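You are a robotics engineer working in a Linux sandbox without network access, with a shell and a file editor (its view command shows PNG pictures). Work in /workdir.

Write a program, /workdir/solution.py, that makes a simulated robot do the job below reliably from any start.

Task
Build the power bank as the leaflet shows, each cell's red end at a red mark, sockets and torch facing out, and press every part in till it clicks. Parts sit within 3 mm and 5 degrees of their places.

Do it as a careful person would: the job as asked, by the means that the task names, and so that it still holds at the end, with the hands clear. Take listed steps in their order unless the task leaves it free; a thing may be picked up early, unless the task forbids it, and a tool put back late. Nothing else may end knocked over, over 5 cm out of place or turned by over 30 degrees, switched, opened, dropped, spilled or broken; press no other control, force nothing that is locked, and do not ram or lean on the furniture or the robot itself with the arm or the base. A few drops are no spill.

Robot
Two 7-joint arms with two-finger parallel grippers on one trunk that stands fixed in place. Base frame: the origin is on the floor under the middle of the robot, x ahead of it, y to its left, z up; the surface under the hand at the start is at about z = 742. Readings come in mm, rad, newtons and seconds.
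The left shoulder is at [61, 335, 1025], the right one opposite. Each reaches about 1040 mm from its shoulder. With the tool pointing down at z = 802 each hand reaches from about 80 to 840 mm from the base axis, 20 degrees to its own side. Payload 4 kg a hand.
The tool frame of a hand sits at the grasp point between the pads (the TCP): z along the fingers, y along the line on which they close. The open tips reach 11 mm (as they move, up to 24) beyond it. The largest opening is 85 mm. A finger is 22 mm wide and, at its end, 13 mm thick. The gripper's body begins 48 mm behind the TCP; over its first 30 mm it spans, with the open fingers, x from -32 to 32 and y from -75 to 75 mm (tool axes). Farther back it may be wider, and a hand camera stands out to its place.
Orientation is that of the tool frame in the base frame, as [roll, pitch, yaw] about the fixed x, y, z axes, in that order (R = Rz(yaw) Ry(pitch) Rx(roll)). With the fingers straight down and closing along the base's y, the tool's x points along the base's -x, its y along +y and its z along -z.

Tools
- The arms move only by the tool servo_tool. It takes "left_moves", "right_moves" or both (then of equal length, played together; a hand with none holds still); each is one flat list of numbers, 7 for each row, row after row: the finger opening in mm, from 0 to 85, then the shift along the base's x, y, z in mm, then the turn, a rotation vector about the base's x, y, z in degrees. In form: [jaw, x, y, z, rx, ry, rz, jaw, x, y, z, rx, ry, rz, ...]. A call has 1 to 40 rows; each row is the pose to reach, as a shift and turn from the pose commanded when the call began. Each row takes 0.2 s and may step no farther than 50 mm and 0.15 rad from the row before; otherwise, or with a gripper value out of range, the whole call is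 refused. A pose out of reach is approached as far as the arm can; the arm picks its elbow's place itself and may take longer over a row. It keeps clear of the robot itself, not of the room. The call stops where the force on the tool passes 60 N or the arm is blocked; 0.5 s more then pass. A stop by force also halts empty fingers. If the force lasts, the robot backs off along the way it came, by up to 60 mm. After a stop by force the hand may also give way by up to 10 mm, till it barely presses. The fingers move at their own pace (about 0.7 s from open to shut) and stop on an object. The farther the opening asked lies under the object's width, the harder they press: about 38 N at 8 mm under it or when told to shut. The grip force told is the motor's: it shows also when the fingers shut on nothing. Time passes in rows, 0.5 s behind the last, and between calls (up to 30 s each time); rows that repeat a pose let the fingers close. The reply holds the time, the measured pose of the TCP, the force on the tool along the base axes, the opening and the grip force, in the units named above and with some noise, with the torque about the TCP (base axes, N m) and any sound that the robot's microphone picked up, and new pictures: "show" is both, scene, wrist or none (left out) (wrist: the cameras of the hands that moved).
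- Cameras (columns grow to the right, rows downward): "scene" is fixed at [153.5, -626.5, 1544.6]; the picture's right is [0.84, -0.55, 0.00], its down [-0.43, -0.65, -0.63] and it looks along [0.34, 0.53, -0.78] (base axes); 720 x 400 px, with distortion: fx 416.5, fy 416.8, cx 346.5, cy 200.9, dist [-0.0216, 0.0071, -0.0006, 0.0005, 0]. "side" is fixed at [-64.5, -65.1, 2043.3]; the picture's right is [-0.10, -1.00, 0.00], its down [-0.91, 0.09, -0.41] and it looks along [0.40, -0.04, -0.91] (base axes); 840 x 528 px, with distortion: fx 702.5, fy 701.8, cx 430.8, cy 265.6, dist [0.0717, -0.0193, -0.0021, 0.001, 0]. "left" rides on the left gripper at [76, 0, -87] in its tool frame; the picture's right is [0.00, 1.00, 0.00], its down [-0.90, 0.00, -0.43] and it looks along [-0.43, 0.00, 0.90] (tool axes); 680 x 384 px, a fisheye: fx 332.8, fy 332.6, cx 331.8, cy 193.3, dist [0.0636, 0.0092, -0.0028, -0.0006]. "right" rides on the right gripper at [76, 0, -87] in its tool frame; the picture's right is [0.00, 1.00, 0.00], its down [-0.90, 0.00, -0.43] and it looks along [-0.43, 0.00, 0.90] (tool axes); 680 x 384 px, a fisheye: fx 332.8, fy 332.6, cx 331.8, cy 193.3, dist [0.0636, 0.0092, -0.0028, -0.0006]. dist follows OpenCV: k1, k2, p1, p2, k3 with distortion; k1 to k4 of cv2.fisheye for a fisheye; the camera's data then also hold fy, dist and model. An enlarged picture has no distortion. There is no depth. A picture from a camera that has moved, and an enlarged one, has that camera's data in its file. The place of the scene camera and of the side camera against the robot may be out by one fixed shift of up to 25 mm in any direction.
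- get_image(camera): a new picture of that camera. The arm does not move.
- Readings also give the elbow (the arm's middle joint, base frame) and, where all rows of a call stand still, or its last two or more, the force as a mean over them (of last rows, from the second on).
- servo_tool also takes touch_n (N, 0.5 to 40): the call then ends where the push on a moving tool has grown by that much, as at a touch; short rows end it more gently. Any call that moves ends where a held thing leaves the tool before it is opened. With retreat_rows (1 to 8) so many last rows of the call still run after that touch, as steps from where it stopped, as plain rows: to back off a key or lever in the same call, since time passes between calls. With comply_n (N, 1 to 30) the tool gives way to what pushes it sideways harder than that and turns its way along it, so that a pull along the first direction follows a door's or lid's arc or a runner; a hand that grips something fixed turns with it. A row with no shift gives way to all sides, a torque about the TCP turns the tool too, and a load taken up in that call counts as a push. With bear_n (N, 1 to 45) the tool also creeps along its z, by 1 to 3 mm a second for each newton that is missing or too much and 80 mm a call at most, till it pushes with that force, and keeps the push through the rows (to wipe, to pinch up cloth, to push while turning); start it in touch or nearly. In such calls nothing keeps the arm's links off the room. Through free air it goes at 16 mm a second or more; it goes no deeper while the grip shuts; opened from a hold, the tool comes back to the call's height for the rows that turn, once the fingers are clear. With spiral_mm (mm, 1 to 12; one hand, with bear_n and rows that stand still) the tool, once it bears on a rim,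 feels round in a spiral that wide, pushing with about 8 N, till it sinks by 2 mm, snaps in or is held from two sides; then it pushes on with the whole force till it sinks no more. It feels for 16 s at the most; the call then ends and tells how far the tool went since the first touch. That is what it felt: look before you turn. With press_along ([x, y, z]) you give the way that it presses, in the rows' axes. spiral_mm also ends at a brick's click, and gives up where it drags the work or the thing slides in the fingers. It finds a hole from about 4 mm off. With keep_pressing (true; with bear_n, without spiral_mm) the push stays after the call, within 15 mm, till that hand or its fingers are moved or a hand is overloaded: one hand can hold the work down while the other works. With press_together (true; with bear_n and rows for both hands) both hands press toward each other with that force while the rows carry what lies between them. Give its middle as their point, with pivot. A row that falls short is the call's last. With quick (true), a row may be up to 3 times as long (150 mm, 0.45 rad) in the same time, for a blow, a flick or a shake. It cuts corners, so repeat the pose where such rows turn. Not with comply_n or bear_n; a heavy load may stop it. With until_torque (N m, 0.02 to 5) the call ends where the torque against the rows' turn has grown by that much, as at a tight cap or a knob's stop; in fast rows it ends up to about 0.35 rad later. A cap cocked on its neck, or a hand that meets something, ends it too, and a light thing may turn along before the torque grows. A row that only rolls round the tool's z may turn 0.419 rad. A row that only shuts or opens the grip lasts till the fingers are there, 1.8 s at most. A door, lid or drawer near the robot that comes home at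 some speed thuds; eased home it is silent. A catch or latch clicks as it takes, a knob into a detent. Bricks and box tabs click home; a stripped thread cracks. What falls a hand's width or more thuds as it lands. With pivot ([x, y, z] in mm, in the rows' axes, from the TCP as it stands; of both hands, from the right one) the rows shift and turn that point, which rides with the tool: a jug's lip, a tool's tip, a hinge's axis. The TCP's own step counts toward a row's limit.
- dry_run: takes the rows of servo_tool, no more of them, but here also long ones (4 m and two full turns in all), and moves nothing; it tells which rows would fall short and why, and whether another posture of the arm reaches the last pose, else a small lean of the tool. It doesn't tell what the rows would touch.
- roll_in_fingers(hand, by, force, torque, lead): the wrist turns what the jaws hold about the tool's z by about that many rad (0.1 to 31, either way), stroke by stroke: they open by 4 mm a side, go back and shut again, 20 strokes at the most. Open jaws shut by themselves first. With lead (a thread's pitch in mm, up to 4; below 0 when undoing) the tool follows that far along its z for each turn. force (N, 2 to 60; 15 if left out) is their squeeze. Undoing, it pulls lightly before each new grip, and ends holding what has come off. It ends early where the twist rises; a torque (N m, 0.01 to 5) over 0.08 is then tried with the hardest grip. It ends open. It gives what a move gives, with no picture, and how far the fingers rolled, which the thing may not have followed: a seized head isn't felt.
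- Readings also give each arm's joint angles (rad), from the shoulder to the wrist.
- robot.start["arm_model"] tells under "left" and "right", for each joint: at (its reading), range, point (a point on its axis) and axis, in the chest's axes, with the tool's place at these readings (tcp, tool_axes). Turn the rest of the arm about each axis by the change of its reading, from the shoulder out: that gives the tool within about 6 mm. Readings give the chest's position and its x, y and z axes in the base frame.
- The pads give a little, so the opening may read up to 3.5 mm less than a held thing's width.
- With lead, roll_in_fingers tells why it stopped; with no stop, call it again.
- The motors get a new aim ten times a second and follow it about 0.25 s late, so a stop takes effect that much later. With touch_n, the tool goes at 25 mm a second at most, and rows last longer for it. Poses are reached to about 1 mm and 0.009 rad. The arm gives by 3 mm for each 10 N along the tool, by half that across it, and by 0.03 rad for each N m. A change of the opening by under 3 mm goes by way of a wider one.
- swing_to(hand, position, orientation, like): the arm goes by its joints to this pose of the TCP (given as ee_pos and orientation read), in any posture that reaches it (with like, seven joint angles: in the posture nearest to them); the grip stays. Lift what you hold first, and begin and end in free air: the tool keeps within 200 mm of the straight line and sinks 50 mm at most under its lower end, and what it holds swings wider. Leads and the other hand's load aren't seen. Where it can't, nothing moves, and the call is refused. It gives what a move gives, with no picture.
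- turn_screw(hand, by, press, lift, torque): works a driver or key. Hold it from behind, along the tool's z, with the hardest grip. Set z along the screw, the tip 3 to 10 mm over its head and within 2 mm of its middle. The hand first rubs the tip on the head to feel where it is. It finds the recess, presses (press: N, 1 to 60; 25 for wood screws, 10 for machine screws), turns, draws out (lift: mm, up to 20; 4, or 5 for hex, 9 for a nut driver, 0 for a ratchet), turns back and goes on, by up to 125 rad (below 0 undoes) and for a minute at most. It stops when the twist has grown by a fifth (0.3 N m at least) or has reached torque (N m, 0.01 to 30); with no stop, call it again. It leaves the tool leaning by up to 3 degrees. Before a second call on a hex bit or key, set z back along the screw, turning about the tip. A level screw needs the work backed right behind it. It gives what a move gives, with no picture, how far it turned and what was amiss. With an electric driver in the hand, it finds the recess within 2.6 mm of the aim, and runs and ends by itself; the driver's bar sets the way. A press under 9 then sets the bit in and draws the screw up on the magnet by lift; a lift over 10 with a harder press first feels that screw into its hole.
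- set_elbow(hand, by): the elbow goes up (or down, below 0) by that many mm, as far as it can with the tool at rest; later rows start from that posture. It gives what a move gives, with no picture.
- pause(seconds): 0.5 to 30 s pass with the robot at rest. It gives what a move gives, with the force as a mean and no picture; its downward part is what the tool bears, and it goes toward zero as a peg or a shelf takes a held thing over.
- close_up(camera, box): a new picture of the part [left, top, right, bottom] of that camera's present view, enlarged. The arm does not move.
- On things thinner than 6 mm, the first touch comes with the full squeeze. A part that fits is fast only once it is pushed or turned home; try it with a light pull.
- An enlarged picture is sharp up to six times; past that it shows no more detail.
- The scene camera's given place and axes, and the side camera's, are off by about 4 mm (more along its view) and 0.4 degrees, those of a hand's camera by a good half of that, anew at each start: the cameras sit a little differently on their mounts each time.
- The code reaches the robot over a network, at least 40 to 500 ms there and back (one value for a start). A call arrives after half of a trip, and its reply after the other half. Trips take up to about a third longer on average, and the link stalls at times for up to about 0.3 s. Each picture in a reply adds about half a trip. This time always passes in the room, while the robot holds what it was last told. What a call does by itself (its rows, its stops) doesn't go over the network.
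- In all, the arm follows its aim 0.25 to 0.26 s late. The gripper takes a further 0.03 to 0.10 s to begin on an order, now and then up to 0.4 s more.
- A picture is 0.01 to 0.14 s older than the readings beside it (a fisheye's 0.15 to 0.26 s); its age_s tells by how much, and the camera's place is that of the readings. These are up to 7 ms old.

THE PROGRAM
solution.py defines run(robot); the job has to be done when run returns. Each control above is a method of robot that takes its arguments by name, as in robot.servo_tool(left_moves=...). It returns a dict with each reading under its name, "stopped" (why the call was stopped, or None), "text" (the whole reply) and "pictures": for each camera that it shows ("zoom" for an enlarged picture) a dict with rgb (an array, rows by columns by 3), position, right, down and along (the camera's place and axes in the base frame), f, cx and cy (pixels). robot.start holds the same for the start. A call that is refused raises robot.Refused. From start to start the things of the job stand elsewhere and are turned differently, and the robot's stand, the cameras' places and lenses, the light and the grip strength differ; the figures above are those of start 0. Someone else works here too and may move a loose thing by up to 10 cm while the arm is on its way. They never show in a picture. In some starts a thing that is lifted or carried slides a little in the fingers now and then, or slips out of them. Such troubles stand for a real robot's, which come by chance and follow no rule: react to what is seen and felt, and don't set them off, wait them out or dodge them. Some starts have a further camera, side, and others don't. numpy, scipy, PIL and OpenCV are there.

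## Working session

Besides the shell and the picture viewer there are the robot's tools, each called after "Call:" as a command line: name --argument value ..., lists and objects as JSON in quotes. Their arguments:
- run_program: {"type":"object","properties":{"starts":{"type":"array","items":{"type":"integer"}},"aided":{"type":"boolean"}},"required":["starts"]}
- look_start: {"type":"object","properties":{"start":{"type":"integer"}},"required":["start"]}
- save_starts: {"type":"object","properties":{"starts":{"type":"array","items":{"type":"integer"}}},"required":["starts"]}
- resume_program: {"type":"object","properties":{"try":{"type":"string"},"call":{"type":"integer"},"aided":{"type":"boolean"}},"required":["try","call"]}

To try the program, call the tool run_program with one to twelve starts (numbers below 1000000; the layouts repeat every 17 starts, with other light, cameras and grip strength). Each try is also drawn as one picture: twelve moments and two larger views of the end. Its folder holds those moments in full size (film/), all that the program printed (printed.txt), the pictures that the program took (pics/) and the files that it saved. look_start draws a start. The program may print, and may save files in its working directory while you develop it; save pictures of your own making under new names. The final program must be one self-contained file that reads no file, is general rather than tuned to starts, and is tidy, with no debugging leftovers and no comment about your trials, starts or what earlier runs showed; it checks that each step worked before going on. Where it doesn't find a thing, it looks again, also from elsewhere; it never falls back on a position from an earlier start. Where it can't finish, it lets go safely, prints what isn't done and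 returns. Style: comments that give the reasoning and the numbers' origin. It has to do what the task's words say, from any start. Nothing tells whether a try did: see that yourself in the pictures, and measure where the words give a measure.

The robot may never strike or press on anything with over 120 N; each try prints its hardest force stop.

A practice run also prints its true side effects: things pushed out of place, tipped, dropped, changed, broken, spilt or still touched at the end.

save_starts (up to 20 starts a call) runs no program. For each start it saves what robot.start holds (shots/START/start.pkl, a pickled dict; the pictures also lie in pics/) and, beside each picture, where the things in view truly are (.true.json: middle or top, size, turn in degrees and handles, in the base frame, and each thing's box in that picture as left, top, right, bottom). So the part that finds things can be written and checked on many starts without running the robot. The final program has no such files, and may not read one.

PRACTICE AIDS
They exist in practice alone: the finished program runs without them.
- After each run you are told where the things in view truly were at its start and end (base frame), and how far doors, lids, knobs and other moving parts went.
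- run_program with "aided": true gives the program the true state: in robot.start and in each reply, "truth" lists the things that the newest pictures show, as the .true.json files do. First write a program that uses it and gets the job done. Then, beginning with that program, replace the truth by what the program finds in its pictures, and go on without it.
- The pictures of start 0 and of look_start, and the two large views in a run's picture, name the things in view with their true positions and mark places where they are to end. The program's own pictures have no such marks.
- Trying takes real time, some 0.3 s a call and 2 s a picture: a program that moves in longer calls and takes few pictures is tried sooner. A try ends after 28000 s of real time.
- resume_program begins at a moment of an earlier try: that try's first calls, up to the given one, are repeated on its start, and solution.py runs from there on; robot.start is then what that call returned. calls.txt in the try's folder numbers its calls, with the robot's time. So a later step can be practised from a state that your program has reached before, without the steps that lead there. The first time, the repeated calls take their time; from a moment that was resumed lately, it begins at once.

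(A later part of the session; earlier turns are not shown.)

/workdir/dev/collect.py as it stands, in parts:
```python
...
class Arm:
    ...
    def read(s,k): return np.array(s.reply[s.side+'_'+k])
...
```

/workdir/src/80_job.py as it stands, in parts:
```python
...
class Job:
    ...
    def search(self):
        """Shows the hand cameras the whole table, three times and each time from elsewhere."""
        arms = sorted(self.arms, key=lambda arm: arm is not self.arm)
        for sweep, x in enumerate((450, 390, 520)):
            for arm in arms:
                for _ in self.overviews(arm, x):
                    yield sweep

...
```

Call:
run_program --starts '[191,192,193,194]'

```text
start 191: the program ran to its end; ended at 2795 s after 1329 calls; force stops 0; side effects: none; picture: runs/025_start191/film.png
truly, at the start (base frame, mm): blue bottom shell middle [251.0, -150.0, 751.0], turned -81.0 degrees; green cell middle [241.0, 236.0, 753.0], turned 134.0 degrees; green cell middle [371.0, 404.0, 749.0], turned 138.0 degrees; green cell middle [394.0, 275.0, 755.0], turned 84.0 degrees; green cell middle [465.0, 312.0, 755.0], turned 163.0 degrees; grey cell deck middle [421.0, -7.0, 756.0], turned -92.0 degrees; green cell middle [259.0, 152.0, 755.0], turned -117.0 degrees; green cell middle [335.0, 191.0, 755.0], turned -96.0 degrees; green cell middle [384.0, 185.0, 755.0], turned -96.0 degrees; green cell middle [417.0, 128.0, 754.0], turned -91.0 degrees; white board deck middle [527.0, 11.0, 751.0], turned -87.0 degrees; green charger board middle [328.0, -319.0, 747.0], turned 103.0 degrees; black socket block middle [467.0, -388.0, 745.0], turned 113.0 degrees; yellow torch middle [325.0, -126.0, 748.0], turned 40.0 degrees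; charge display middle [345.0, -18.0, 747.0], turned 59.0 degrees; blue top shell middle [437.0, -209.0, 752.0], turned 65.0 degrees
truly, at the end (base frame, mm): blue bottom shell middle [249.0, -175.0, 751.0], turned -81.0 degrees; green cell middle [266.0, -208.0, 776.0], turned -81.0 degrees; green cell middle [266.0, -208.0, 754.0], turned -81.0 degrees; green cell middle [244.0, -212.0, 754.0], turned -81.0 degrees; green cell middle [244.0, -212.0, 776.0], turned -81.0 degrees; grey cell deck middle [249.0, -175.0, 768.0], turned -81.0 degrees; green cell middle [254.0, -138.0, 776.0], turned -81.0 degrees; green cell middle [233.0, -141.0, 754.0], turned -81.0 degrees; green cell middle [255.0, -138.0, 754.0], turned -82.0 degrees; green cell middle [233.0, -141.0, 776.0], turned -81.0 degrees; white board deck middle [249.0, -175.0, 786.0], turned -81.0 degrees; green charger board middle [249.0, -175.0, 794.0], turned -81.0 degrees; black socket block middle [240.0, -116.0, 794.0], turned -81.0 degrees; yellow torch middle [259.0, -234.0, 795.0], turned -81.0 degrees; charge display middle [345.0, -18.0, 747.0], turned 59.0 degrees; blue top shell middle [437.0, -209.0, 752.0], turned 65.0 degrees
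ap'], ['snap', 51.4])
10 poke -59 18 (['pop'], np.float64(-1.5))
    wait ([], None)
    same ([], np.float64(-1.4))
    other ([], np.float64(0.4))
    middle ([], np.float64(-1.5))
    squeeze white ([], [None, 51.2])
    middle ([], np.float64(-1.4))
    squeeze all (['snap'], ['snap', 51.0])
10 poke 60 23 (['pop'], np.float64(-0.7))
    lift white [None, 51.5, (None, -3.2), (None, -2.4), (None, -2.6), (None, -2.4), (None, -2.3), 'snap']
    middle ([], np.float64(-1.2)) fast 10
10 poke -59 23 (['pop'], np.float64(-1.5))
    wait ([], None)
    same ([], np.float64(-1.3))
    other ([], np.float64(0.3))
    middle ([], np.float64(-1.4))
    squeeze white ([], [None, 51.0])
    middle ([], np.float64(-1.5))
    squeeze all (['snap'], ['snap', 51.2])
10 stress done, events 7
13 poke 60 11 (['pop'], np.float64(-1.2))
    wait ([], None)
    same ([], np.float64(-1.3))
    other ([], np.float64(-1.2))
    middle ([], np.float64(-1.2))
    squeeze white ([], [None, 51.3])
    middle ([], np.float64(-1.0))
    squeeze all (['snap'], ['snap', 51.3])
13 poke 60 14 (['pop'], np.float64(-1.3))
    wait ([], None)
    same ([], np.float64(-1.3))
    other ([], np.float64(-1.3))
    middle ([], np.float64(-1.4))
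    squeeze white ([], [None, 51.1])
    middle ([], np.float64(-1.3))
    squeeze all ([], [None, 51.3])
    middle ([], np.float64(-1.2))
    lift white [None, 51.3, (None, -3.0), (None, -3.5), (None, -2.8), (None, -3.5), (None, -3.0), 'snap']
    middle ([], np.float64(-1.2)) fast 13
13 poke 60 18 (['pop, pop'], np.float64(-1.4))
    lift white ['snap, snap', 51.2, (None, -2.9), (None, -5.3), (None, -5.3), (None, -5.7), (None, -6.2), None]
    middle ([], np.float64(-1.1)) fast 13
13 poke -59 18 (['pop'], np.float64(-1.6))
    wait ([], None)
    same ([], np.float64(-1.4))
    other ([], np.float64(-1.1))
    middle ([], np.float64(-1.2))
    squeeze white ([], [None, 51.1])
    middle ([], np.float64(-1.1))
    squeeze all (['snap'], ['snap', 51.1])
13 poke 60 23 (['pop, pop'], np.float64(-2.0))
    wait ([], None)
    same (['snap'], np.float64(-1.3))
    other ([], np.float64(-1.1))
    middle ([], np.float64(-1.4))
    squeeze white (['snap'], ['snap', 51.2])
13 poke -59 23 (['pop, pop'], np.float64(-1.6))
    lift white ['snap, snap', 51.1, (None, -2.5), (None, -5.2), (None, -5.1), (None, -5.5), (None, -4.6), None]
    middle ([], np.float64(-1.1)) fast 13
13 stress done, events 6
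Stopped, as experiment over. Not put in: display, top shell, button

start 192: the program ran to its end; ended at 2016 s after 1130 calls; force stops 0; side effects: none; picture: runs/025_start192/film.png
truly, at the start (base frame, mm): blue bottom shell middle [282.0, -20.0, 751.0], turned -99.0 degrees; green cell middle [255.0, 251.0, 756.0], turned 153.0 degrees; green cell middle [308.0, 363.0, 749.0], turned -10.0 degrees; green cell middle [358.0, 311.0, 755.0], turned -85.0 degrees; green cell middle [302.0, 409.0, 749.0], turned -145.0 degrees; grey cell deck middle [425.0, -62.0, 756.0], turned 84.0 degrees; green cell middle [280.0, 170.0, 755.0], turned -90.0 degrees; green cell middle [330.0, 170.0, 755.0], turned -90.0 degrees; green cell middle [380.0, 170.0, 755.0], turned -90.0 degrees; green cell middle [530.0, 98.0, 751.0], turned 178.0 degrees; white board deck middle [524.0, -10.0, 751.0], turned -98.0 degrees; green charger board middle [276.0, -187.0, 747.0], turned 15.0 degrees; black socket block middle [494.0, -391.0, 745.0], turned 52.0 degrees; yellow torch middle [412.0, -163.0, 748.0], turned -88.0 degrees; charge display middle [358.0, -334.0, 747.0], turned -20.0 degrees; blue top shell middle [484.0, -294.0, 752.0], turned -33.0 degrees
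truly, at the end (base frame, mm): blue bottom shell middle [274.0, -17.0, 751.0], turned -99.0 degrees; green cell middle [280.0, -54.0, 776.0], turned -100.0 degrees; green cell middle [269.0, 20.0, 776.0], turned -98.0 degrees; green cell middle [280.0, -54.0, 754.0], turned -98.0 degrees; green cell middle [291.0, 17.0, 776.0], turned -100.0 degrees; grey cell deck middle [274.0, -17.0, 768.0], turned -99.0 degrees; green cell middle [258.0, -50.0, 754.0], turned -99.0 degrees; green cell middle [291.0, 17.0, 754.0], turned -99.0 degrees; green cell middle [269.0, 20.0, 754.0], turned -99.0 degrees; green cell middle [258.0, -50.0, 776.0], turned -99.0 degrees; white board deck middle [274.0, -17.0, 785.0], turned -99.0 degrees; green charger board middle [274.0, -17.0, 794.0], turned -99.0 degrees; black socket block middle [283.0, 41.0, 794.0], turned -99.0 degrees; yellow torch middle [265.0, -76.0, 795.0], turned -99.0 degrees; charge display middle [358.0, -334.0, 747.0], turned -20.0 degrees; blue top shell middle [484.0, -294.0, 752.0], turned -33.0 degrees
at64(0.5))
10 poke -59 14 (['pop'], np.float64(-1.5))
    wait ([], None)
    same (['snap'], np.float64(-1.3))
10 poke 60 18 (['pop'], np.float64(0.5))
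    lift white ['snap', 51.2, (None, -2.1), (None, -5.3), (None, -4.6), (None, -5.5), (None, -4.7), None]
    middle ([], np.float64(-1.2)) fast 10
10 poke -59 18 (['pop'], np.float64(-1.5))
    wait ([], None)
    same ([], np.float64(-1.4))
    other ([], np.float64(0.5))
    middle ([], np.float64(-1.4))
    squeeze white ([], [None, 51.3])
    middle ([], np.float64(-1.5))
    squeeze all (['snap'], ['snap', 50.9])
10 poke 60 23 (['pop'], np.float64(0.3))
    wait ([], None)
    same ([], np.float64(0.5))
    other ([], np.float64(-0.6))
    middle ([], np.float64(-1.5))
    squeeze white ([], [None, 51.3])
    middle ([], np.float64(-1.2))
    squeeze all (['snap'], ['snap', 51.3])
10 poke -59 23 (['pop'], np.float64(-1.4))
    lift white [None, 51.5, (None, -2.7), (None, -2.7), (None, -2.8), (None, -2.4), (None, -3.3), 'snap']
    middle ([], np.float64(-1.4)) fast 10
10 stress done, events 6
13 poke -59 11 (['pop'], np.float64(-1.3))
    wait ([], None)
    same ([], np.float64(-1.3))
    other ([], np.float64(-1.4))
    middle ([], np.float64(-1.3))
    squeeze white ([], [None, 51.3])
    middle ([], np.float64(-1.4))
    squeeze all (['snap'], ['snap', 51.3])
13 poke -59 14 (['pop'], np.float64(-1.3))
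    wait ([], None)
    same ([], np.float64(-1.3))
    other ([], np.float64(-1.3))
    middle ([], np.float64(-1.3))
    squeeze white ([], [None, 51.3])
    middle ([], np.float64(-1.3))
    squeeze all (['snap'], ['snap', 51.2])
13 poke 60 18 (['pop'], np.float64(-1.5))
    lift white [None, 51.2, (None, -2.7), (None, -3.5), (None, -3.3), (None, -2.8), (None, -4.1), 'snap']
    middle ([], np.float64(-1.2)) fast 13
13 poke -59 18 (['pop, pop'], np.float64(-1.6))
    wait ([], None)
    same (['snap'], np.float64(-1.3))
    other ([], np.float64(-1.5))
    middle ([], np.float64(-1.2))
    squeeze white (['snap'], ['snap', 51.0])
13 poke 60 23 (['pop, pop'], np.float64(-1.7))
    wait ([], None)
    same (['snap'], np.float64(-1.4))
    other ([], np.float64(-1.3))
    middle ([], np.float64(-1.3))
    squeeze white (['snap'], ['snap', 51.3])
13 poke -59 23 (['pop, pop'], np.float64(-1.4))
    lift white [None, 51.2, ('snap', 0.9), (None, -1.2), (None, -1.8), (None, -1.4), (None, -1.0), None]
    middle ([], np.float64(-1.4)) fast 12
Stopped, as not mended. Not put in: display, top shell, button

start 193: the program ran to its end; ended at 2249 s after 1137 calls; force stops 0; side effects: none; picture: runs/025_start193/film.png
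truly, at the start (base frame, mm): blue bottom shell middle [298.0, 46.0, 751.0], turned -95.0 degrees; green cell middle [324.0, 475.0, 749.0], turned -66.0 degrees; green cell middle [380.0, 392.0, 755.0], turned 90.0 degrees; green cell middle [436.0, 402.0, 755.0], turned 70.0 degrees; green cell middle [599.0, 399.0, 751.0], turned -142.0 degrees; grey cell deck middle [468.0, 128.0, 756.0], turned -80.0 degrees; green cell middle [282.0, 281.0, 753.0], turned -157.0 degrees; green cell middle [380.0, 270.0, 755.0], turned -90.0 degrees; green cell middle [432.0, 288.0, 757.0], turned 119.0 degrees; green cell middle [480.0, 270.0, 755.0], turned 90.0 degrees; white board deck middle [571.0, 194.0, 751.0], turned -96.0 degrees; green charger board middle [381.0, 156.0, 747.0], turned -102.0 degrees; black socket block middle [511.0, -50.0, 747.0], turned 13.0 degrees; yellow torch middle [384.0, 1.0, 748.0], turned -103.0 degrees; charge display middle [355.0, -76.0, 747.0], turned -166.0 degrees; blue top shell middle [431.0, -188.0, 752.0], turned 121.0 degrees
truly, at the end (base frame, mm): blue bottom shell middle [292.0, 38.0, 751.0], turned -95.0 degrees; green cell middle [306.0, 72.0, 776.0], turned -96.0 degrees; green cell middle [299.0, 2.0, 754.0], turned -95.0 degrees; green cell middle [284.0, 75.0, 776.0], turned -96.0 degrees; green cell middle [299.0, 2.0, 776.0], turned -95.0 degrees; grey cell deck middle [292.0, 38.0, 768.0], turned -96.0 degrees; green cell middle [277.0, 4.0, 776.0], turned -95.0 degrees; green cell middle [277.0, 4.0, 754.0], turned -96.0 degrees; green cell middle [284.0, 75.0, 754.0], turned -95.0 degrees; green cell middle [306.0, 72.0, 754.0], turned -96.0 degrees; white board deck middle [291.0, 38.0, 785.0], turned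 -95.0 degrees; green charger board middle [291.0, 38.0, 794.0], turned -96.0 degrees; black socket block middle [297.0, 97.0, 794.0], turned -96.0 degrees; yellow torch middle [286.0, -22.0, 795.0], turned -95.0 degrees; charge display middle [355.0, -76.0, 747.0], turned -166.0 degrees; blue top shell middle [431.0, -188.0, 752.0], turned 121.0 degrees
.0), 'snap']
    middle ([], np.float64(-1.5)) fast 10
10 poke 60 18 (['pop'], np.float64(0.5))
    wait ([], None)
    same ([], np.float64(0.5))
    other ([], np.float64(-1.3))
    middle ([], np.float64(-1.3))
    squeeze white ([], [None, 51.0])
    middle ([], np.float64(-1.3))
    squeeze all (['snap'], ['snap', 51.2])
10 poke -59 18 (['pop'], np.float64(-1.2))
    wait ([], None)
    same ([], np.float64(-1.8))
    other ([], np.float64(0.6))
    middle ([], np.float64(-1.5))
    squeeze white (['snap'], ['snap', 51.0])
10 poke 60 23 (['pop'], np.float64(0.5))
    lift white [None, 51.1, (None, -2.6), (None, -1.7), (None, -2.5), (None, -2.6), (None, -2.3), 'snap']
    middle ([], np.float64(-1.3)) fast 10
10 poke -59 23 (['pop'], np.float64(-1.4))
    wait ([], None)
    same ([], np.float64(-1.3))
    other ([], np.float64(0.6))
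    middle ([], np.float64(-1.4))
    squeeze white ([], [None, 51.3])
    middle ([], np.float64(-1.5))
    squeeze all (['snap'], ['snap', 51.1])
10 stress done, events 7
13 poke 60 11 (['pop'], np.float64(-1.4))
    wait ([], None)
    same ([], np.float64(-1.3))
    other ([], np.float64(-1.3))
    middle ([], np.float64(-1.4))
    squeeze white ([], [None, 51.3])
    middle ([], np.float64(-1.4))
    squeeze all (['snap'], ['snap', 51.2])
13 poke 60 14 (['pop'], np.float64(-1.3))
    wait ([], None)
    same ([], np.float64(-1.3))
    other ([], np.float64(-1.3))
    middle ([], np.float64(-1.3))
    squeeze white ([], [None, 51.3])
    middle ([], np.float64(-1.4))
    squeeze all (['snap'], ['snap', 51.0])
13 poke -59 14 (['pop'], np.float64(-1.3))
    lift white [None, 51.0, (None, -2.7), (None, -3.2), (None, -3.4), (None, -2.2), (None, -3.5), 'snap']
    middle ([], np.float64(-1.3)) fast 13
13 poke 60 18 (['pop, pop'], np.float64(-1.5))
    wait ([], None)
    same (['snap'], np.float64(-1.4))
    other ([], np.float64(-1.5))
    middle ([], np.float64(-1.4))
    squeeze white (['snap'], ['snap', 50.8])
13 poke -59 18 (['pop, pop'], np.float64(-1.4))
    wait ([], None)
    same (['snap'], np.float64(-1.3))
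    other ([], np.float64(-1.4))
    middle ([], np.float64(-1.4))
    squeeze white ([], [None, 51.0])
    middle ([], np.float64(-1.1))
    squeeze all ([], [None, 51.0])
    middle ([], np.float64(-1.3))
    lift white [None, 51.0, (None, 0.4), (None, -0.3), (None, -1.1), (None, 0.1), (None, 0.4), None]
    middle ([], np.float64(-1.3)) fast 12
Stopped, as not mended. Not put in: display, top shell, button

start 194: the program ran to its end; ended at 2657 s after 1323 calls; force stops 0; side effects: none; picture: runs/025_start194/film.png
truly, at the start (base frame, mm): blue bottom shell middle [320.0, -58.0, 751.0], turned -94.0 degrees; green cell middle [253.0, 221.0, 751.0], turned -48.0 degrees; green cell middle [393.0, 235.0, 755.0], turned 86.0 degrees; green cell middle [443.0, 232.0, 755.0], turned 86.0 degrees; green cell middle [461.0, 188.0, 755.0], turned -7.0 degrees; grey cell deck middle [405.0, -165.0, 756.0], turned 85.0 degrees; green cell middle [225.0, -58.0, 751.0], turned 134.0 degrees; green cell middle [371.0, 165.0, 757.0], turned -52.0 degrees; green cell middle [334.0, 64.0, 751.0], turned 0.0 degrees; green cell middle [519.0, 84.0, 751.0], turned -170.0 degrees; white board deck middle [521.0, -76.0, 751.0], turned -97.0 degrees; green charger board middle [378.0, -305.0, 747.0], turned -154.0 degrees; black socket block middle [302.0, -428.0, 745.0], turned 116.0 degrees; yellow torch middle [392.0, -43.0, 748.0], turned 104.0 degrees; charge display middle [315.0, -218.0, 747.0], turned 157.0 degrees; blue top shell middle [505.0, -298.0, 752.0], turned -95.0 degrees
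truly, at the end (base frame, mm): blue bottom shell middle [317.0, -60.0, 751.0], turned -90.0 degrees; green cell middle [328.0, -96.0, 776.0], turned -89.0 degrees; green cell middle [328.0, -96.0, 754.0], turned -91.0 degrees; green cell middle [328.0, -25.0, 776.0], turned -90.0 degrees; green cell middle [306.0, -96.0, 776.0], turned -90.0 degrees; grey cell deck middle [317.0, -60.0, 768.0], turned -90.0 degrees; green cell middle [306.0, -25.0, 776.0], turned -90.0 degrees; green cell middle [306.0, -96.0, 754.0], turned -90.0 degrees; green cell middle [328.0, -25.0, 754.0], turned -90.0 degrees; green cell middle [306.0, -25.0, 754.0], turned -90.0 degrees; white board deck middle [317.0, -60.0, 785.0], turned -90.0 degrees; green charger board middle [317.0, -60.0, 794.0], turned -90.0 degrees; black socket block middle [318.0, -1.0, 794.0], turned -91.0 degrees; yellow torch middle [317.0, -120.0, 795.0], turned -92.0 degrees; charge display middle [315.0, -218.0, 747.0], turned 157.0 degrees; blue top shell middle [505.0, -298.0, 752.0], turned -95.0 degrees
0 23 (['pop'], np.float64(0.3))
    lift white [None, 51.2, (None, -3.4), (None, -3.1), (None, -2.4), (None, -3.0), (None, -4.1), 'snap']
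    middle ([], np.float64(-1.2)) fast 10
10 poke -59 23 (['pop'], np.float64(-1.5))
    wait ([], None)
    same ([], np.float64(-1.4))
    other ([], np.float64(0.7))
    middle ([], np.float64(-1.4))
    squeeze white ([], [None, 51.4])
    middle ([], np.float64(-1.4))
    squeeze all (['snap'], ['snap', 51.2])
10 stress done, events 7
13 poke 60 11 (['pop'], np.float64(-1.2))
    wait ([], None)
    same ([], np.float64(-1.2))
    other ([], np.float64(-1.4))
    middle ([], np.float64(-1.2))
    squeeze white ([], [None, 51.3])
    middle ([], np.float64(-1.4))
    squeeze all (['snap'], ['snap', 50.9])
13 poke -59 11 (['pop'], np.float64(-1.1))
    wait ([], None)
    same ([], np.float64(-1.3))
    other ([], np.float64(-1.2))
    middle ([], np.float64(-1.4))
    squeeze white ([], [None, 51.5])
    middle ([], np.float64(-1.3))
    squeeze all (['snap'], ['snap', 51.5])
13 poke 60 14 (['pop'], np.float64(-1.2))
    lift white [None, 51.3, (None, -3.1), (None, -1.7), (None, -3.3), (None, -2.7), (None, -2.7), 'snap']
    middle ([], np.float64(-1.0)) fast 13
13 poke -59 14 (['pop'], np.float64(-1.3))
    wait ([], None)
    same ([], np.float64(-1.3))
    other ([], np.float64(-1.3))
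    middle ([], np.float64(-1.3))
    squeeze white ([], [None, 51.0])
    middle ([], np.float64(-1.3))
    squeeze all (['snap'], ['snap', 51.2])
13 poke 60 18 (['pop, pop'], np.float64(-1.3))
    wait ([], None)
    same (['snap'], np.float64(-1.3))
    other ([], np.float64(-1.2))
    middle ([], np.float64(-1.4))
    squeeze white ([], [None, 51.2])
    middle ([], np.float64(-1.0))
    squeeze all (['snap'], ['snap', 51.5])
13 poke -59 18 (['pop, pop'], np.float64(-1.3))
    lift white ['snap', 51.1, (None, -3.3), (None, -2.3), (None, -3.1), (None, -3.4), (None, -3.1), 'snap']
    middle ([], np.float64(-1.3)) fast 13
13 poke 60 23 (['pop, pop'], np.float64(-1.5))
    wait ([], None)
    same (['snap'], np.float64(-1.3))
    other ([], np.float64(-1.2))
    middle ([], np.float64(-1.2))
    squeeze white ([], [None, 51.1])
    middle ([], np.float64(-1.3))
    squeeze all ([], [None, 51.3])
    middle ([], np.float64(-1.2))
    lift white [None, 51.4, (None, 1.2), (None, -0.4), (None, -0.4), (None, -0.3), (None, 0.2), None]
    middle ([], np.float64(-1.1)) fast 12
Stopped, as not mended. Not put in: display, top shell, button
```

```bash
cd /workdir && grep -h "poke\|done" runs/025_*/printed.txt | awk '{print $1,$3,$4,$5,$6}' | sort | uniq -c | sort -k2,2n -k4,4n | head -50; awk -F'[][ ]' '$2>=700 && $2<=725' runs/022_start188/trace.txt | cut -c1-150; for s in 184:303 186:339; do awk -F'[][ ]' -v c=${s#*:} '$2>=c-6 && $2<=c+16' runs/022_start${s%:*}/trace.txt | cut -c1-170;echo; done
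```

```text
      1 10 done, events 6 
      3 10 done, events 7 
      1 10 60 11 (['pop'], np.float64(0.5))
      2 10 60 11 (['pop'], np.float64(0.4))
      1 10 -59 14 (['pop'], np.float64(-1.4))
      1 10 60 14 (['pop'], np.float64(0.2))
      1 10 60 14 (['pop'], np.float64(0.3))
      1 10 60 14 (['pop'], np.float64(0.4))
      1 10 60 14 (['pop'], np.float64(0.5))
      3 10 -59 14 (['pop'], np.float64(-1.5))
      1 10 -59 18 (['pop'], np.float64(-1.2))
      1 10 60 18 (['pop'], np.float64(0.2))
      1 10 60 18 (['pop'], np.float64(0.3))
      2 10 60 18 (['pop'], np.float64(0.5))
      3 10 -59 18 (['pop'], np.float64(-1.5))
      1 10 60 23 (['pop'], np.float64(-0.7))
      1 10 60 23 (['pop'], np.float64(0.5))
      2 10 -59 23 (['pop'], np.float64(-1.4))
      2 10 -59 23 (['pop'], np.float64(-1.5))
      2 10 60 23 (['pop'], np.float64(0.3))
      1 13 done, events 6 
      1 13 -59 11 (['pop'], np.float64(-1.1))
      1 13 -59 11 (['pop'], np.float64(-1.3))
      1 13 60 11 (['pop'], np.float64(-1.4))
      2 13 60 11 (['pop'], np.float64(-1.2))
      1 13 60 14 (['pop'], np.float64(-1.2))
      2 13 60 14 (['pop'], np.float64(-1.3))
      3 13 -59 14 (['pop'], np.float64(-1.3))
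      1 13 -59 18 (['pop'], np.float64(-1.6))
      1 13 60 18 (['pop'], np.float64(-1.5))
      3 13 -59 18 (['pop, pop'],
      3 13 60 18 (['pop, pop'],
      2 13 -59 23 (['pop, pop'],
      3 13 60 23 (['pop, pop'],
[702 1318]    fit button m0.90 e1.00 [267.96 -52.54 742.47] y0.0 t0.1 d [-0.75  0.31  0.51] [ 0.01 -0.08  0.  ] pic [702]
[702 1318]   plan right [  0. 180.   0.   6.   0.   0.   0.   0.] [267.96 -52.54 742.47] y0.0 t0.1 ov 0.0 tool [ -0.  -0. 126.]
[704 1323]    feel 5 free tool-goal [ 0.52 -0.48 -1.07] z 796.0 F [0.  0.2 0.2]
[704 1323]    settle 1.2 n 0 [ 0.52 -0.48 -1.07] [0.05 0.49 0.23]
[707 1325]    fit button m0.35 e0.96 [268.99 -52.55 743.32] y0.0 t0.1 d [ 1.02 -0.01  0.85] [-0.01 -0.03 -0.  ] pic [707]
[707 1325]    fit button m0.38 e1.00 [270.01 -52.54 745.06] y-0.0 t0.1 d [ 2.06 -0.    2.59] [-0.05  0.2   0.  ] pic [707]
[707 1325]    fit button m0.40 e0.96 [270.15 -52.55 746.29] y0.0 t8.1 d [ 3.37 -0.01  4.7 ] [-0.22 -9.79 -0.01] pic [707]
[707 1325]    fit button m0.31 e0.98 [270.32 -52.52 744.69] y-0.0 t8.9 d [0.45 0.02 1.77] [ 0.04  9.17 -0.01] pic [707]
[707 1325]    fit button m0.39 e1.00 [270.18 -52.44 745.3 ] y-0.1 t1.1 d [ 2.22 -1.51  3.05] [-16.86   0.03  -0.11] pic [707]
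[707 1325]    fit button m0.40 e0.98 [269.91 -52.59 745.  ] y-1.4 t2.1 d [1.95 1.64 2.78] [16.88  2.02 -1.09] pic [707]
[707 1325] TROUBLE in pick the button is not where it was
[707 1325] recover
[712 1332]    fit stack m0.88 e0.89 [333.8  -67.21 740.69] y-87.4 t0.0 d [-0.17 -0.01 -1.01] [ 0. -0. -0.] pic [712]
[716 1336]    fit button m0.92 e1.00 [268.04 -52.56 742.08] y30.0 t0.1 d [-2.37 -0.19  0.38] [-0.04 -0.05 -0.  ] pic [716]
[716 1336]    fit button m0.91 e1.00 [268.04 -52.56 742.08] y-150.0 t0.1 d [2.37 0.19 0.38] [ 0.04  0.05 -0.  ] pic [716]
[716 1336]   scan - [] + [('button', '[268.04 -52.56 742.08] y0.0 t0.1')]
[716 1336] ===== button (-30, 0, 64) try 1 fast 15 15
[716 1336] pick
[716 1336]   plan right [  0. 180.   0.   6.   0.   0.   0.   0.] [268.04 -52.56 742.08] y0.0 t0.1 ov 0.0 tool [ -0.  -0. 126.]
[719 1340]    fit button m0.90 e1.00 [268.16 -52.59 742.65] y-0.0 t0.2 d [ 0.12 -0.03  0.56] [ 0.01 -0.1  -0.  ] pic [719]
[719 1340]   plan right [  0. 180.   0.   6.   0.   0.   0.   0.] [268.16 -52.59 742.65] y-0.0 t0.2 ov 0.0 tool [  0.  -0. 126.]
[721 1345]    feel 5 free tool-goal [-0.01 -0.5   0.35] z 797.6 F [ 0.5  0.1 -0.8]
[721 1345]    settle 1.2 n 0 [-0.01 -0.5   0.35] [0.08 0.56 0.23]
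[724 1347]    fit button m0.38 e1.00 [269.24 -52.56 743.52] y-0.0 t0.2 d [1.08 0.04 0.87] [-0.01 -0.03  0.  ] pic [724]
[724 1347]    fit button m0.39 e1.00 [270.1  -52.55 745.06] y-0.0 t0.1 d [1.94 0.04 2.4 ] [-0.03  0.27 -0.  ] pic [724]
[724 1347]    fit button m0.42 e1.00 [270.31 -52.57 746.36] y0.0 t7.7 d [3.38 0.02 4.59] [ -0.31 -10.18  -0.02] pic [724]
[724 1347]    fit button m0.34 e1.00 [270.49 -52.54 744.77] y-0.0 t8.9 d [0.4  0.06 1.68] [-0.01  9.27 -0.  ] pic [724]
[724 1347]    fit button m0.40 e1.00 [270.11 -52.47 745.1 ] y-0.1 t1.1 d [ 1.96 -1.6   2.68] [-17.03   0.61  -0.19] pic [724]
[724 1347]    fit button m0.38 e1.00 [270.16 -52.65 744.99] y-0.7 t1.4 d [2.   1.69 2.6 ] [16.8  -0.44 -0.74] pic [724]
[724 1347] TROUBLE in pick the button is not where it was
[724 1347] recover
[298 564]    fit grey deck m0.68 e0.71 [664.63 134.36 741.51] y-104.3 t0.4 d [ 0.67  0.09 -1.09] [-0.12 -0.24 -0.01] pic [298]
[298 564]    fit grey deck m0.52 e0.54 [662.15 132.55 748.82] y-103.6 t10.3 d [ 3.01 -1.81  6.24] [-9.82 -4.46  0.3 ] pic [298]
[298 564]    fit grey deck m0.46 e0.53 [665.86 138.   731.38] y-105.7 t11.7 d [  5.08   0.3  -10.8 ] [ 6.18 -8.34 -1.1 ] pic [298]
[298 564]    fit grey deck m0.64 e0.67 [663.87 132.48 745.07] y-102.9 t8.9 d [-1.33 -0.16  2.14] [-2.29  9.14  1.62] pic [298]
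[298 564]    fit grey deck m0.50 e0.57 [667.03 137.54 732.19] y-105.7 t13.9 d [-2.98 -6.38 -9.87] [-8.03  8.58 -3.66] pic [298]
[298 564]    fit grey deck m0.39 e0.48 [660.55 142.06 725.37] y-106.2 t21.9 d [ -5.74   4.28 -17.24] [-0.19 12.67  1.99] pic [298]
[298 564]   plan left [  0. 180.   0.   6.   0.   0.   0.   0.] [664.63 134.36 741.51] y-104.3 t0.4 ov 0.0 tool [-0. -0. 94.]
[300 570]    feel 5 free tool-goal [ 0.29  0.18 -0.1 ] z 798.2 F [ 0.3 -0.6 -0.2]
[300 570]    settle 1.2 n 0 [ 0.29  0.18 -0.1 ] [0.14 0.23 0.17]
[303 573]    fit grey deck m0.08 e0.14 [661.34 121.08 741.57] y-102.7 t0.4 d [13.68  0.09  0.05] [-0.04  0.26  1.54] pic [303]
[303 573]    fit grey deck m0.05 e0.08 [661.75 134.16 730.03] y-104.3 t0.8 d [  0.89  -2.81 -11.46] [ 0.32  0.54 -0.01] pic [303]
[303 573]    fit grey deck m0.01 e0.02 [665.72 131.76 714.68] y-121.4 t11.6 d [ 14.98   1.54 -23.99] [ 13.46 -20.97 -15.1 ] pic [303]
[303 573]    fit grey deck m0.05 e0.07 [661.3  139.53 734.04] y-103.8 t14.1 d [-10.92  -4.54  -5.16] [2.36 4.27 0.43] pic [303]
[303 573]    fit grey deck m0.03 e0.06 [664.26 131.67 733.99] y-103.2 t6.6 d [ 2.68 -6.71 -6.71] [-11.76  -0.09   1.12] pic [303]
[303 573]    fit grey deck m0.04 e0.06 [661.35 134.33 748.17] y-105.0 t13.1 d [ 0.84 -0.47  6.32] [5.07 3.88 0.3 ] pic [303]
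[303 573] TROUBLE in pick the grey deck is not where it was
[303 573] recover
[309 582]    fit stack m0.00 e0.00 [390.93 -97.97 741.6 ] y-94.5 t0.0 d [0. 0. 0.] [ 0.  0. -0.] pic [309]
[315 589]    fit grey deck m0.84 e0.87 [650.91 195.55 743.1 ] y-104.1 t1.1 d [ -1.58 -10.62  -8.5 ] [-0.8  -0.71  7.87] pic [315]
[315 589]    fit grey deck m0.14 e0.52 [650.93 195.22 744.86] y75.9 t1.8 d [ 1.28 10.48 -6.74] [1.63 0.71 7.9 ] pic [315]
[315 589]    fit grey deck m0.04 e0.08 [667.86 215.03 751.83] y66.0 t0.0 d [0.79 2.2  0.23] [-0.02  0.04 -2.01] pic [315]
[315 589]   scan - [] + [('grey deck', '[650.91 195.55 743.1 ] y-104.1 t1.1')]
[317 595]    tidy 1 [ 23.  42. -31.  73.  21.  71.  75.] [35. 38. -8. 74.  6. 69. 87.] [ 316.  226. 1343.]
[319 597]    fit stack m0.91 e0.92 [390.17 -97.18 741.26] y-94.6 t0.0 d [-0.73 -0.82 -0.34] [-0.01 -0.01 -0.14] pic [319]

[333 552]    fit grey deck m0.91 e1.00 [ 625.2  -311.08  741.83] y91.3 t0.8 d [-0.04 -0.81 -0.34] [0.17 0.23 0.3 ] pic [333]
[333 552]   plan right [0. 0. 0. 6. 0. 0. 0. 0.] [ 625.2  -311.08  741.83] y91.3 t0.8 ov 0.0 tool [-1. -0. 89.]
[335 557]    feel 5 free tool-goal [-0.89  0.95 -0.93] z 797.7 F [0.3 0.1 0.4]
[337 560]    settle 1.2 n 2 [ 0.11  0.05 -0.13] [-0.27 -0.21 -0.2 ]
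[339 561]    fit grey deck m0.05 e0.11 [ 634.52 -305.14  742.08] y98.6 t0.7 d [ 5.72 -9.45  0.24] [ 0.16 -0.03  7.32] pic [339]
[339 561]    fit grey deck m0.06 e0.14 [ 635.14 -311.37  744.34] y98.6 t4.3 d [-0.55 -9.95  2.43] [-1.35 -4.6   7.18] pic [339]
[339 561]    fit grey deck m0.03 e0.08 [ 632.04 -317.74  741.37] y89.9 t23.2 d [-1.71 -6.69 -1.81] [-2.81  4.32 -1.03] pic [339]
[339 561]    fit grey deck m0.03 e0.07 [ 631.5  -307.23  740.86] y96.8 t17.5 d [-1.39 -6.38 -1.47] [ 2.49 -0.08  5.16] pic [339]
[339 561]    fit grey deck m0.06 e0.15 [ 630.18 -311.82  741.37] y95.8 t9.8 d [-0.85 -9.51  1.58] [-8.68 -3.79  5.5 ] pic [339]
[339 561]    fit grey deck m0.05 e0.14 [ 632.63 -312.92  741.47] y93.6 t2.5 d [-2.01 -2.31 -1.76] [20.54  0.2   2.43] pic [339]
[339 561] TROUBLE in pick the grey deck is not where it was
[339 561] recover
[345 569]    fit stack m0.79 e0.97 [483.72 -33.29 741.23] y5.1 t0.0 d [-0.29 -0.9   0.03] [-0.   -0.01  0.07] pic [345]
[349 576]    fit grey deck m0.95 e1.00 [ 602.69 -238.86  744.63] y94.3 t1.4 d [ 5.27  0.95 -6.57] [ 0.07  1.39 -1.73] pic [349]
[349 576]    fit grey deck m0.17 e0.65 [ 602.62 -238.89  744.79] y-85.8 t1.4 d [-5.24 -1.03 -6.41] [-0.15 -1.4  -1.82] pic [349]
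[349 576]    fit grey deck m0.24 e0.29 [ 604.67 -264.7   746.  ] y-85.8 t0.8 d [-4.56 -1.68 -5.2 ] [ 0.33 -0.74 -1.84] pic [349]
[351 578]    fit socket block m0.95 e0.96 [ 387.68 -438.36  740.14] y-1.2 t0.1 d [-2.51 -4.36 -1.06] [-0.07  0.12 -1.21] pic [351]
[351 578]    fit socket block m0.11 e0.51 [ 388.04 -438.29  740.64] y179.0 t0.1 d [ 2.16  4.29 -0.56] [ 0.14 -0.01 -0.96] pic [351]
[351 578]   scan - [] + [('grey deck', '[ 602.69 -238.86  744.63] y94.3 t1.4'), ('socket block', '[ 387.68 -438.36  740.14] y-1.2 t0.1')]
[351 578] ===== grey deck (0, 0, 12) try 1 fast 4 4
[351 578] pick
[351 578]   plan right [  1.   0. -12.   6.   0.   0.   0.   0.] [ 602.69 -238.86  744.63] y94.3 t1.4 ov 0.0 tool [-1. -0. 82.]
[355 583]    fit grey deck m0.93 e1.00 [ 602.51 -237.38  742.17] y94.1 t1.2 d [ 1.54  0.06 -2.42] [-0.1  -0.16 -0.16] pic [355]
[355 583]    fit top shell m0.03 e1.00 [ 528.81 -319.33  741.06] y-99.2 t0.3 d [ 0.14 -1.77  0.01] [-0.   -0.05 -0.04] pic [355]
[355 583]   plan right [  1.   0. -12.   6.   0.   0.   0.   0.] [ 602.51 -237.38  742.17] y94.1 t1.2 ov 0.0 tool [-1. -0. 82.]
```

```bash
cd /workdir && python3 dev/show.py 022_start188 707.0 022_start184 303.0 022_start186 339.0 022_start189 693.0 699 022_start181 572.0
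```

```text
(no output)
```

View /workdir/tmp/a.png

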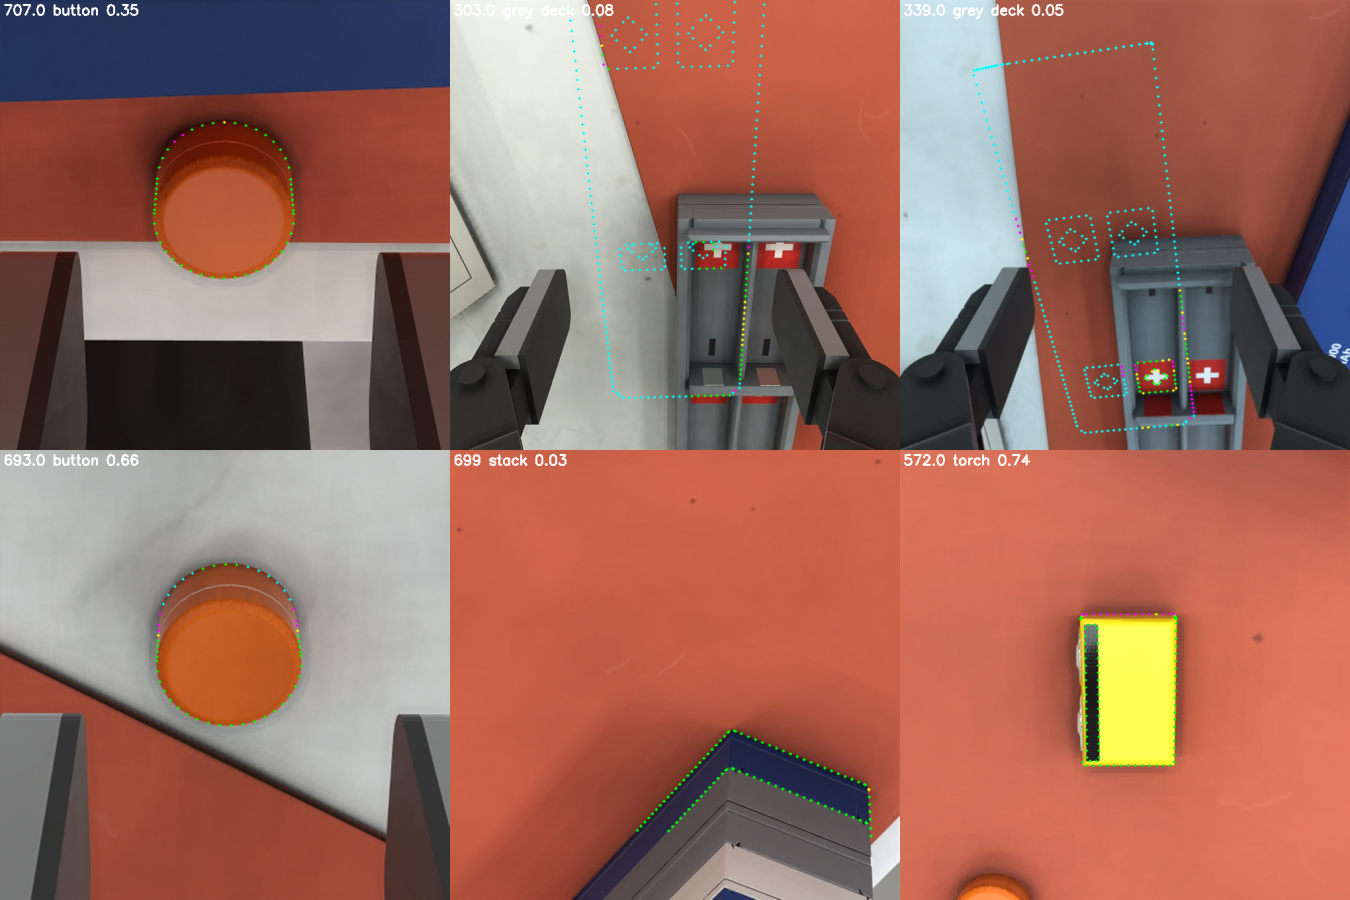

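```bash
cd /workdir && cat dev/sub.py && cp -r src dev/old/src022 && python3 - <<'E'
import sys;sys.path[:0]=['dev']
from show import *
import collections
# edge match of the first (flat) fit at the second look
res=collections.defaultdict(list)
for run in sorted(glob.glob('runs/02[125]_*')):
    L=open(run+'/trace.txt').read().split('\n')
    import re
    for i,l in enumerate(L):
        if 'settle 1.2' in l:
            m=re.search(r'fit ([a-z ]+) m(\S+) e(\S+)',L[i+1])
            if m: res[m.group(1)].append((float(m.group(3)),float(m.group(2))))
for k,v in res.items(): print(k,len(v),sorted(v)[:6])
E
```

```text
def sub(f,*pairs):
    s=open(f).read()
    for a,b in pairs:
        assert a in s,a
        s=s.replace(a,b)
    open(f,'w').write(s)
def between(f,a,b,new):
    s=open(f).read();i=s.index(a);j=s.index(b,i) if b else len(s)
    open(f,'w').write(s[:i]+new+s[j:])
cell 149 [(0.0, 0.0), (0.0, 0.0), (0.72, 0.61), (0.72, 0.69), (0.73, 0.66), (0.74, 0.68)]
grey deck 20 [(0.11, 0.05), (0.14, 0.08), (0.89, 0.83), (0.92, 0.88), (0.96, 0.93), (0.97, 0.93)]
white deck 17 [(0.97, 0.94), (0.97, 0.94), (0.97, 0.94), (0.98, 0.95), (0.98, 0.96), (0.98, 0.96)]
board 17 [(0.87, 0.8), (0.88, 0.8), (0.88, 0.8), (0.91, 0.83), (0.92, 0.86), (0.93, 0.86)]
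socket block 18 [(0.92, 0.85), (0.94, 0.93), (0.98, 0.97), (0.99, 0.93), (1.0, 0.92), (1.0, 0.94)]
torch 19 [(0.75, 0.7), (0.76, 0.75), (0.78, 0.74), (0.86, 0.82), (0.86, 0.84), (0.86, 0.84)]
display 13 [(0.84, 0.83), (0.91, 0.91), (0.91, 0.91), (0.92, 0.91), (0.92, 0.91), (0.92, 0.91)]
top shell 14 [(0.89, 0.88), (0.89, 0.88), (0.9, 0.88), (0.9, 0.89), (0.91, 0.9), (0.92, 0.91)]
button 24 [(0.66, 0.66), (0.72, 0.7), (0.96, 0.35), (0.98, 0.37), (0.98, 0.74), (1.0, 0.37)]
```

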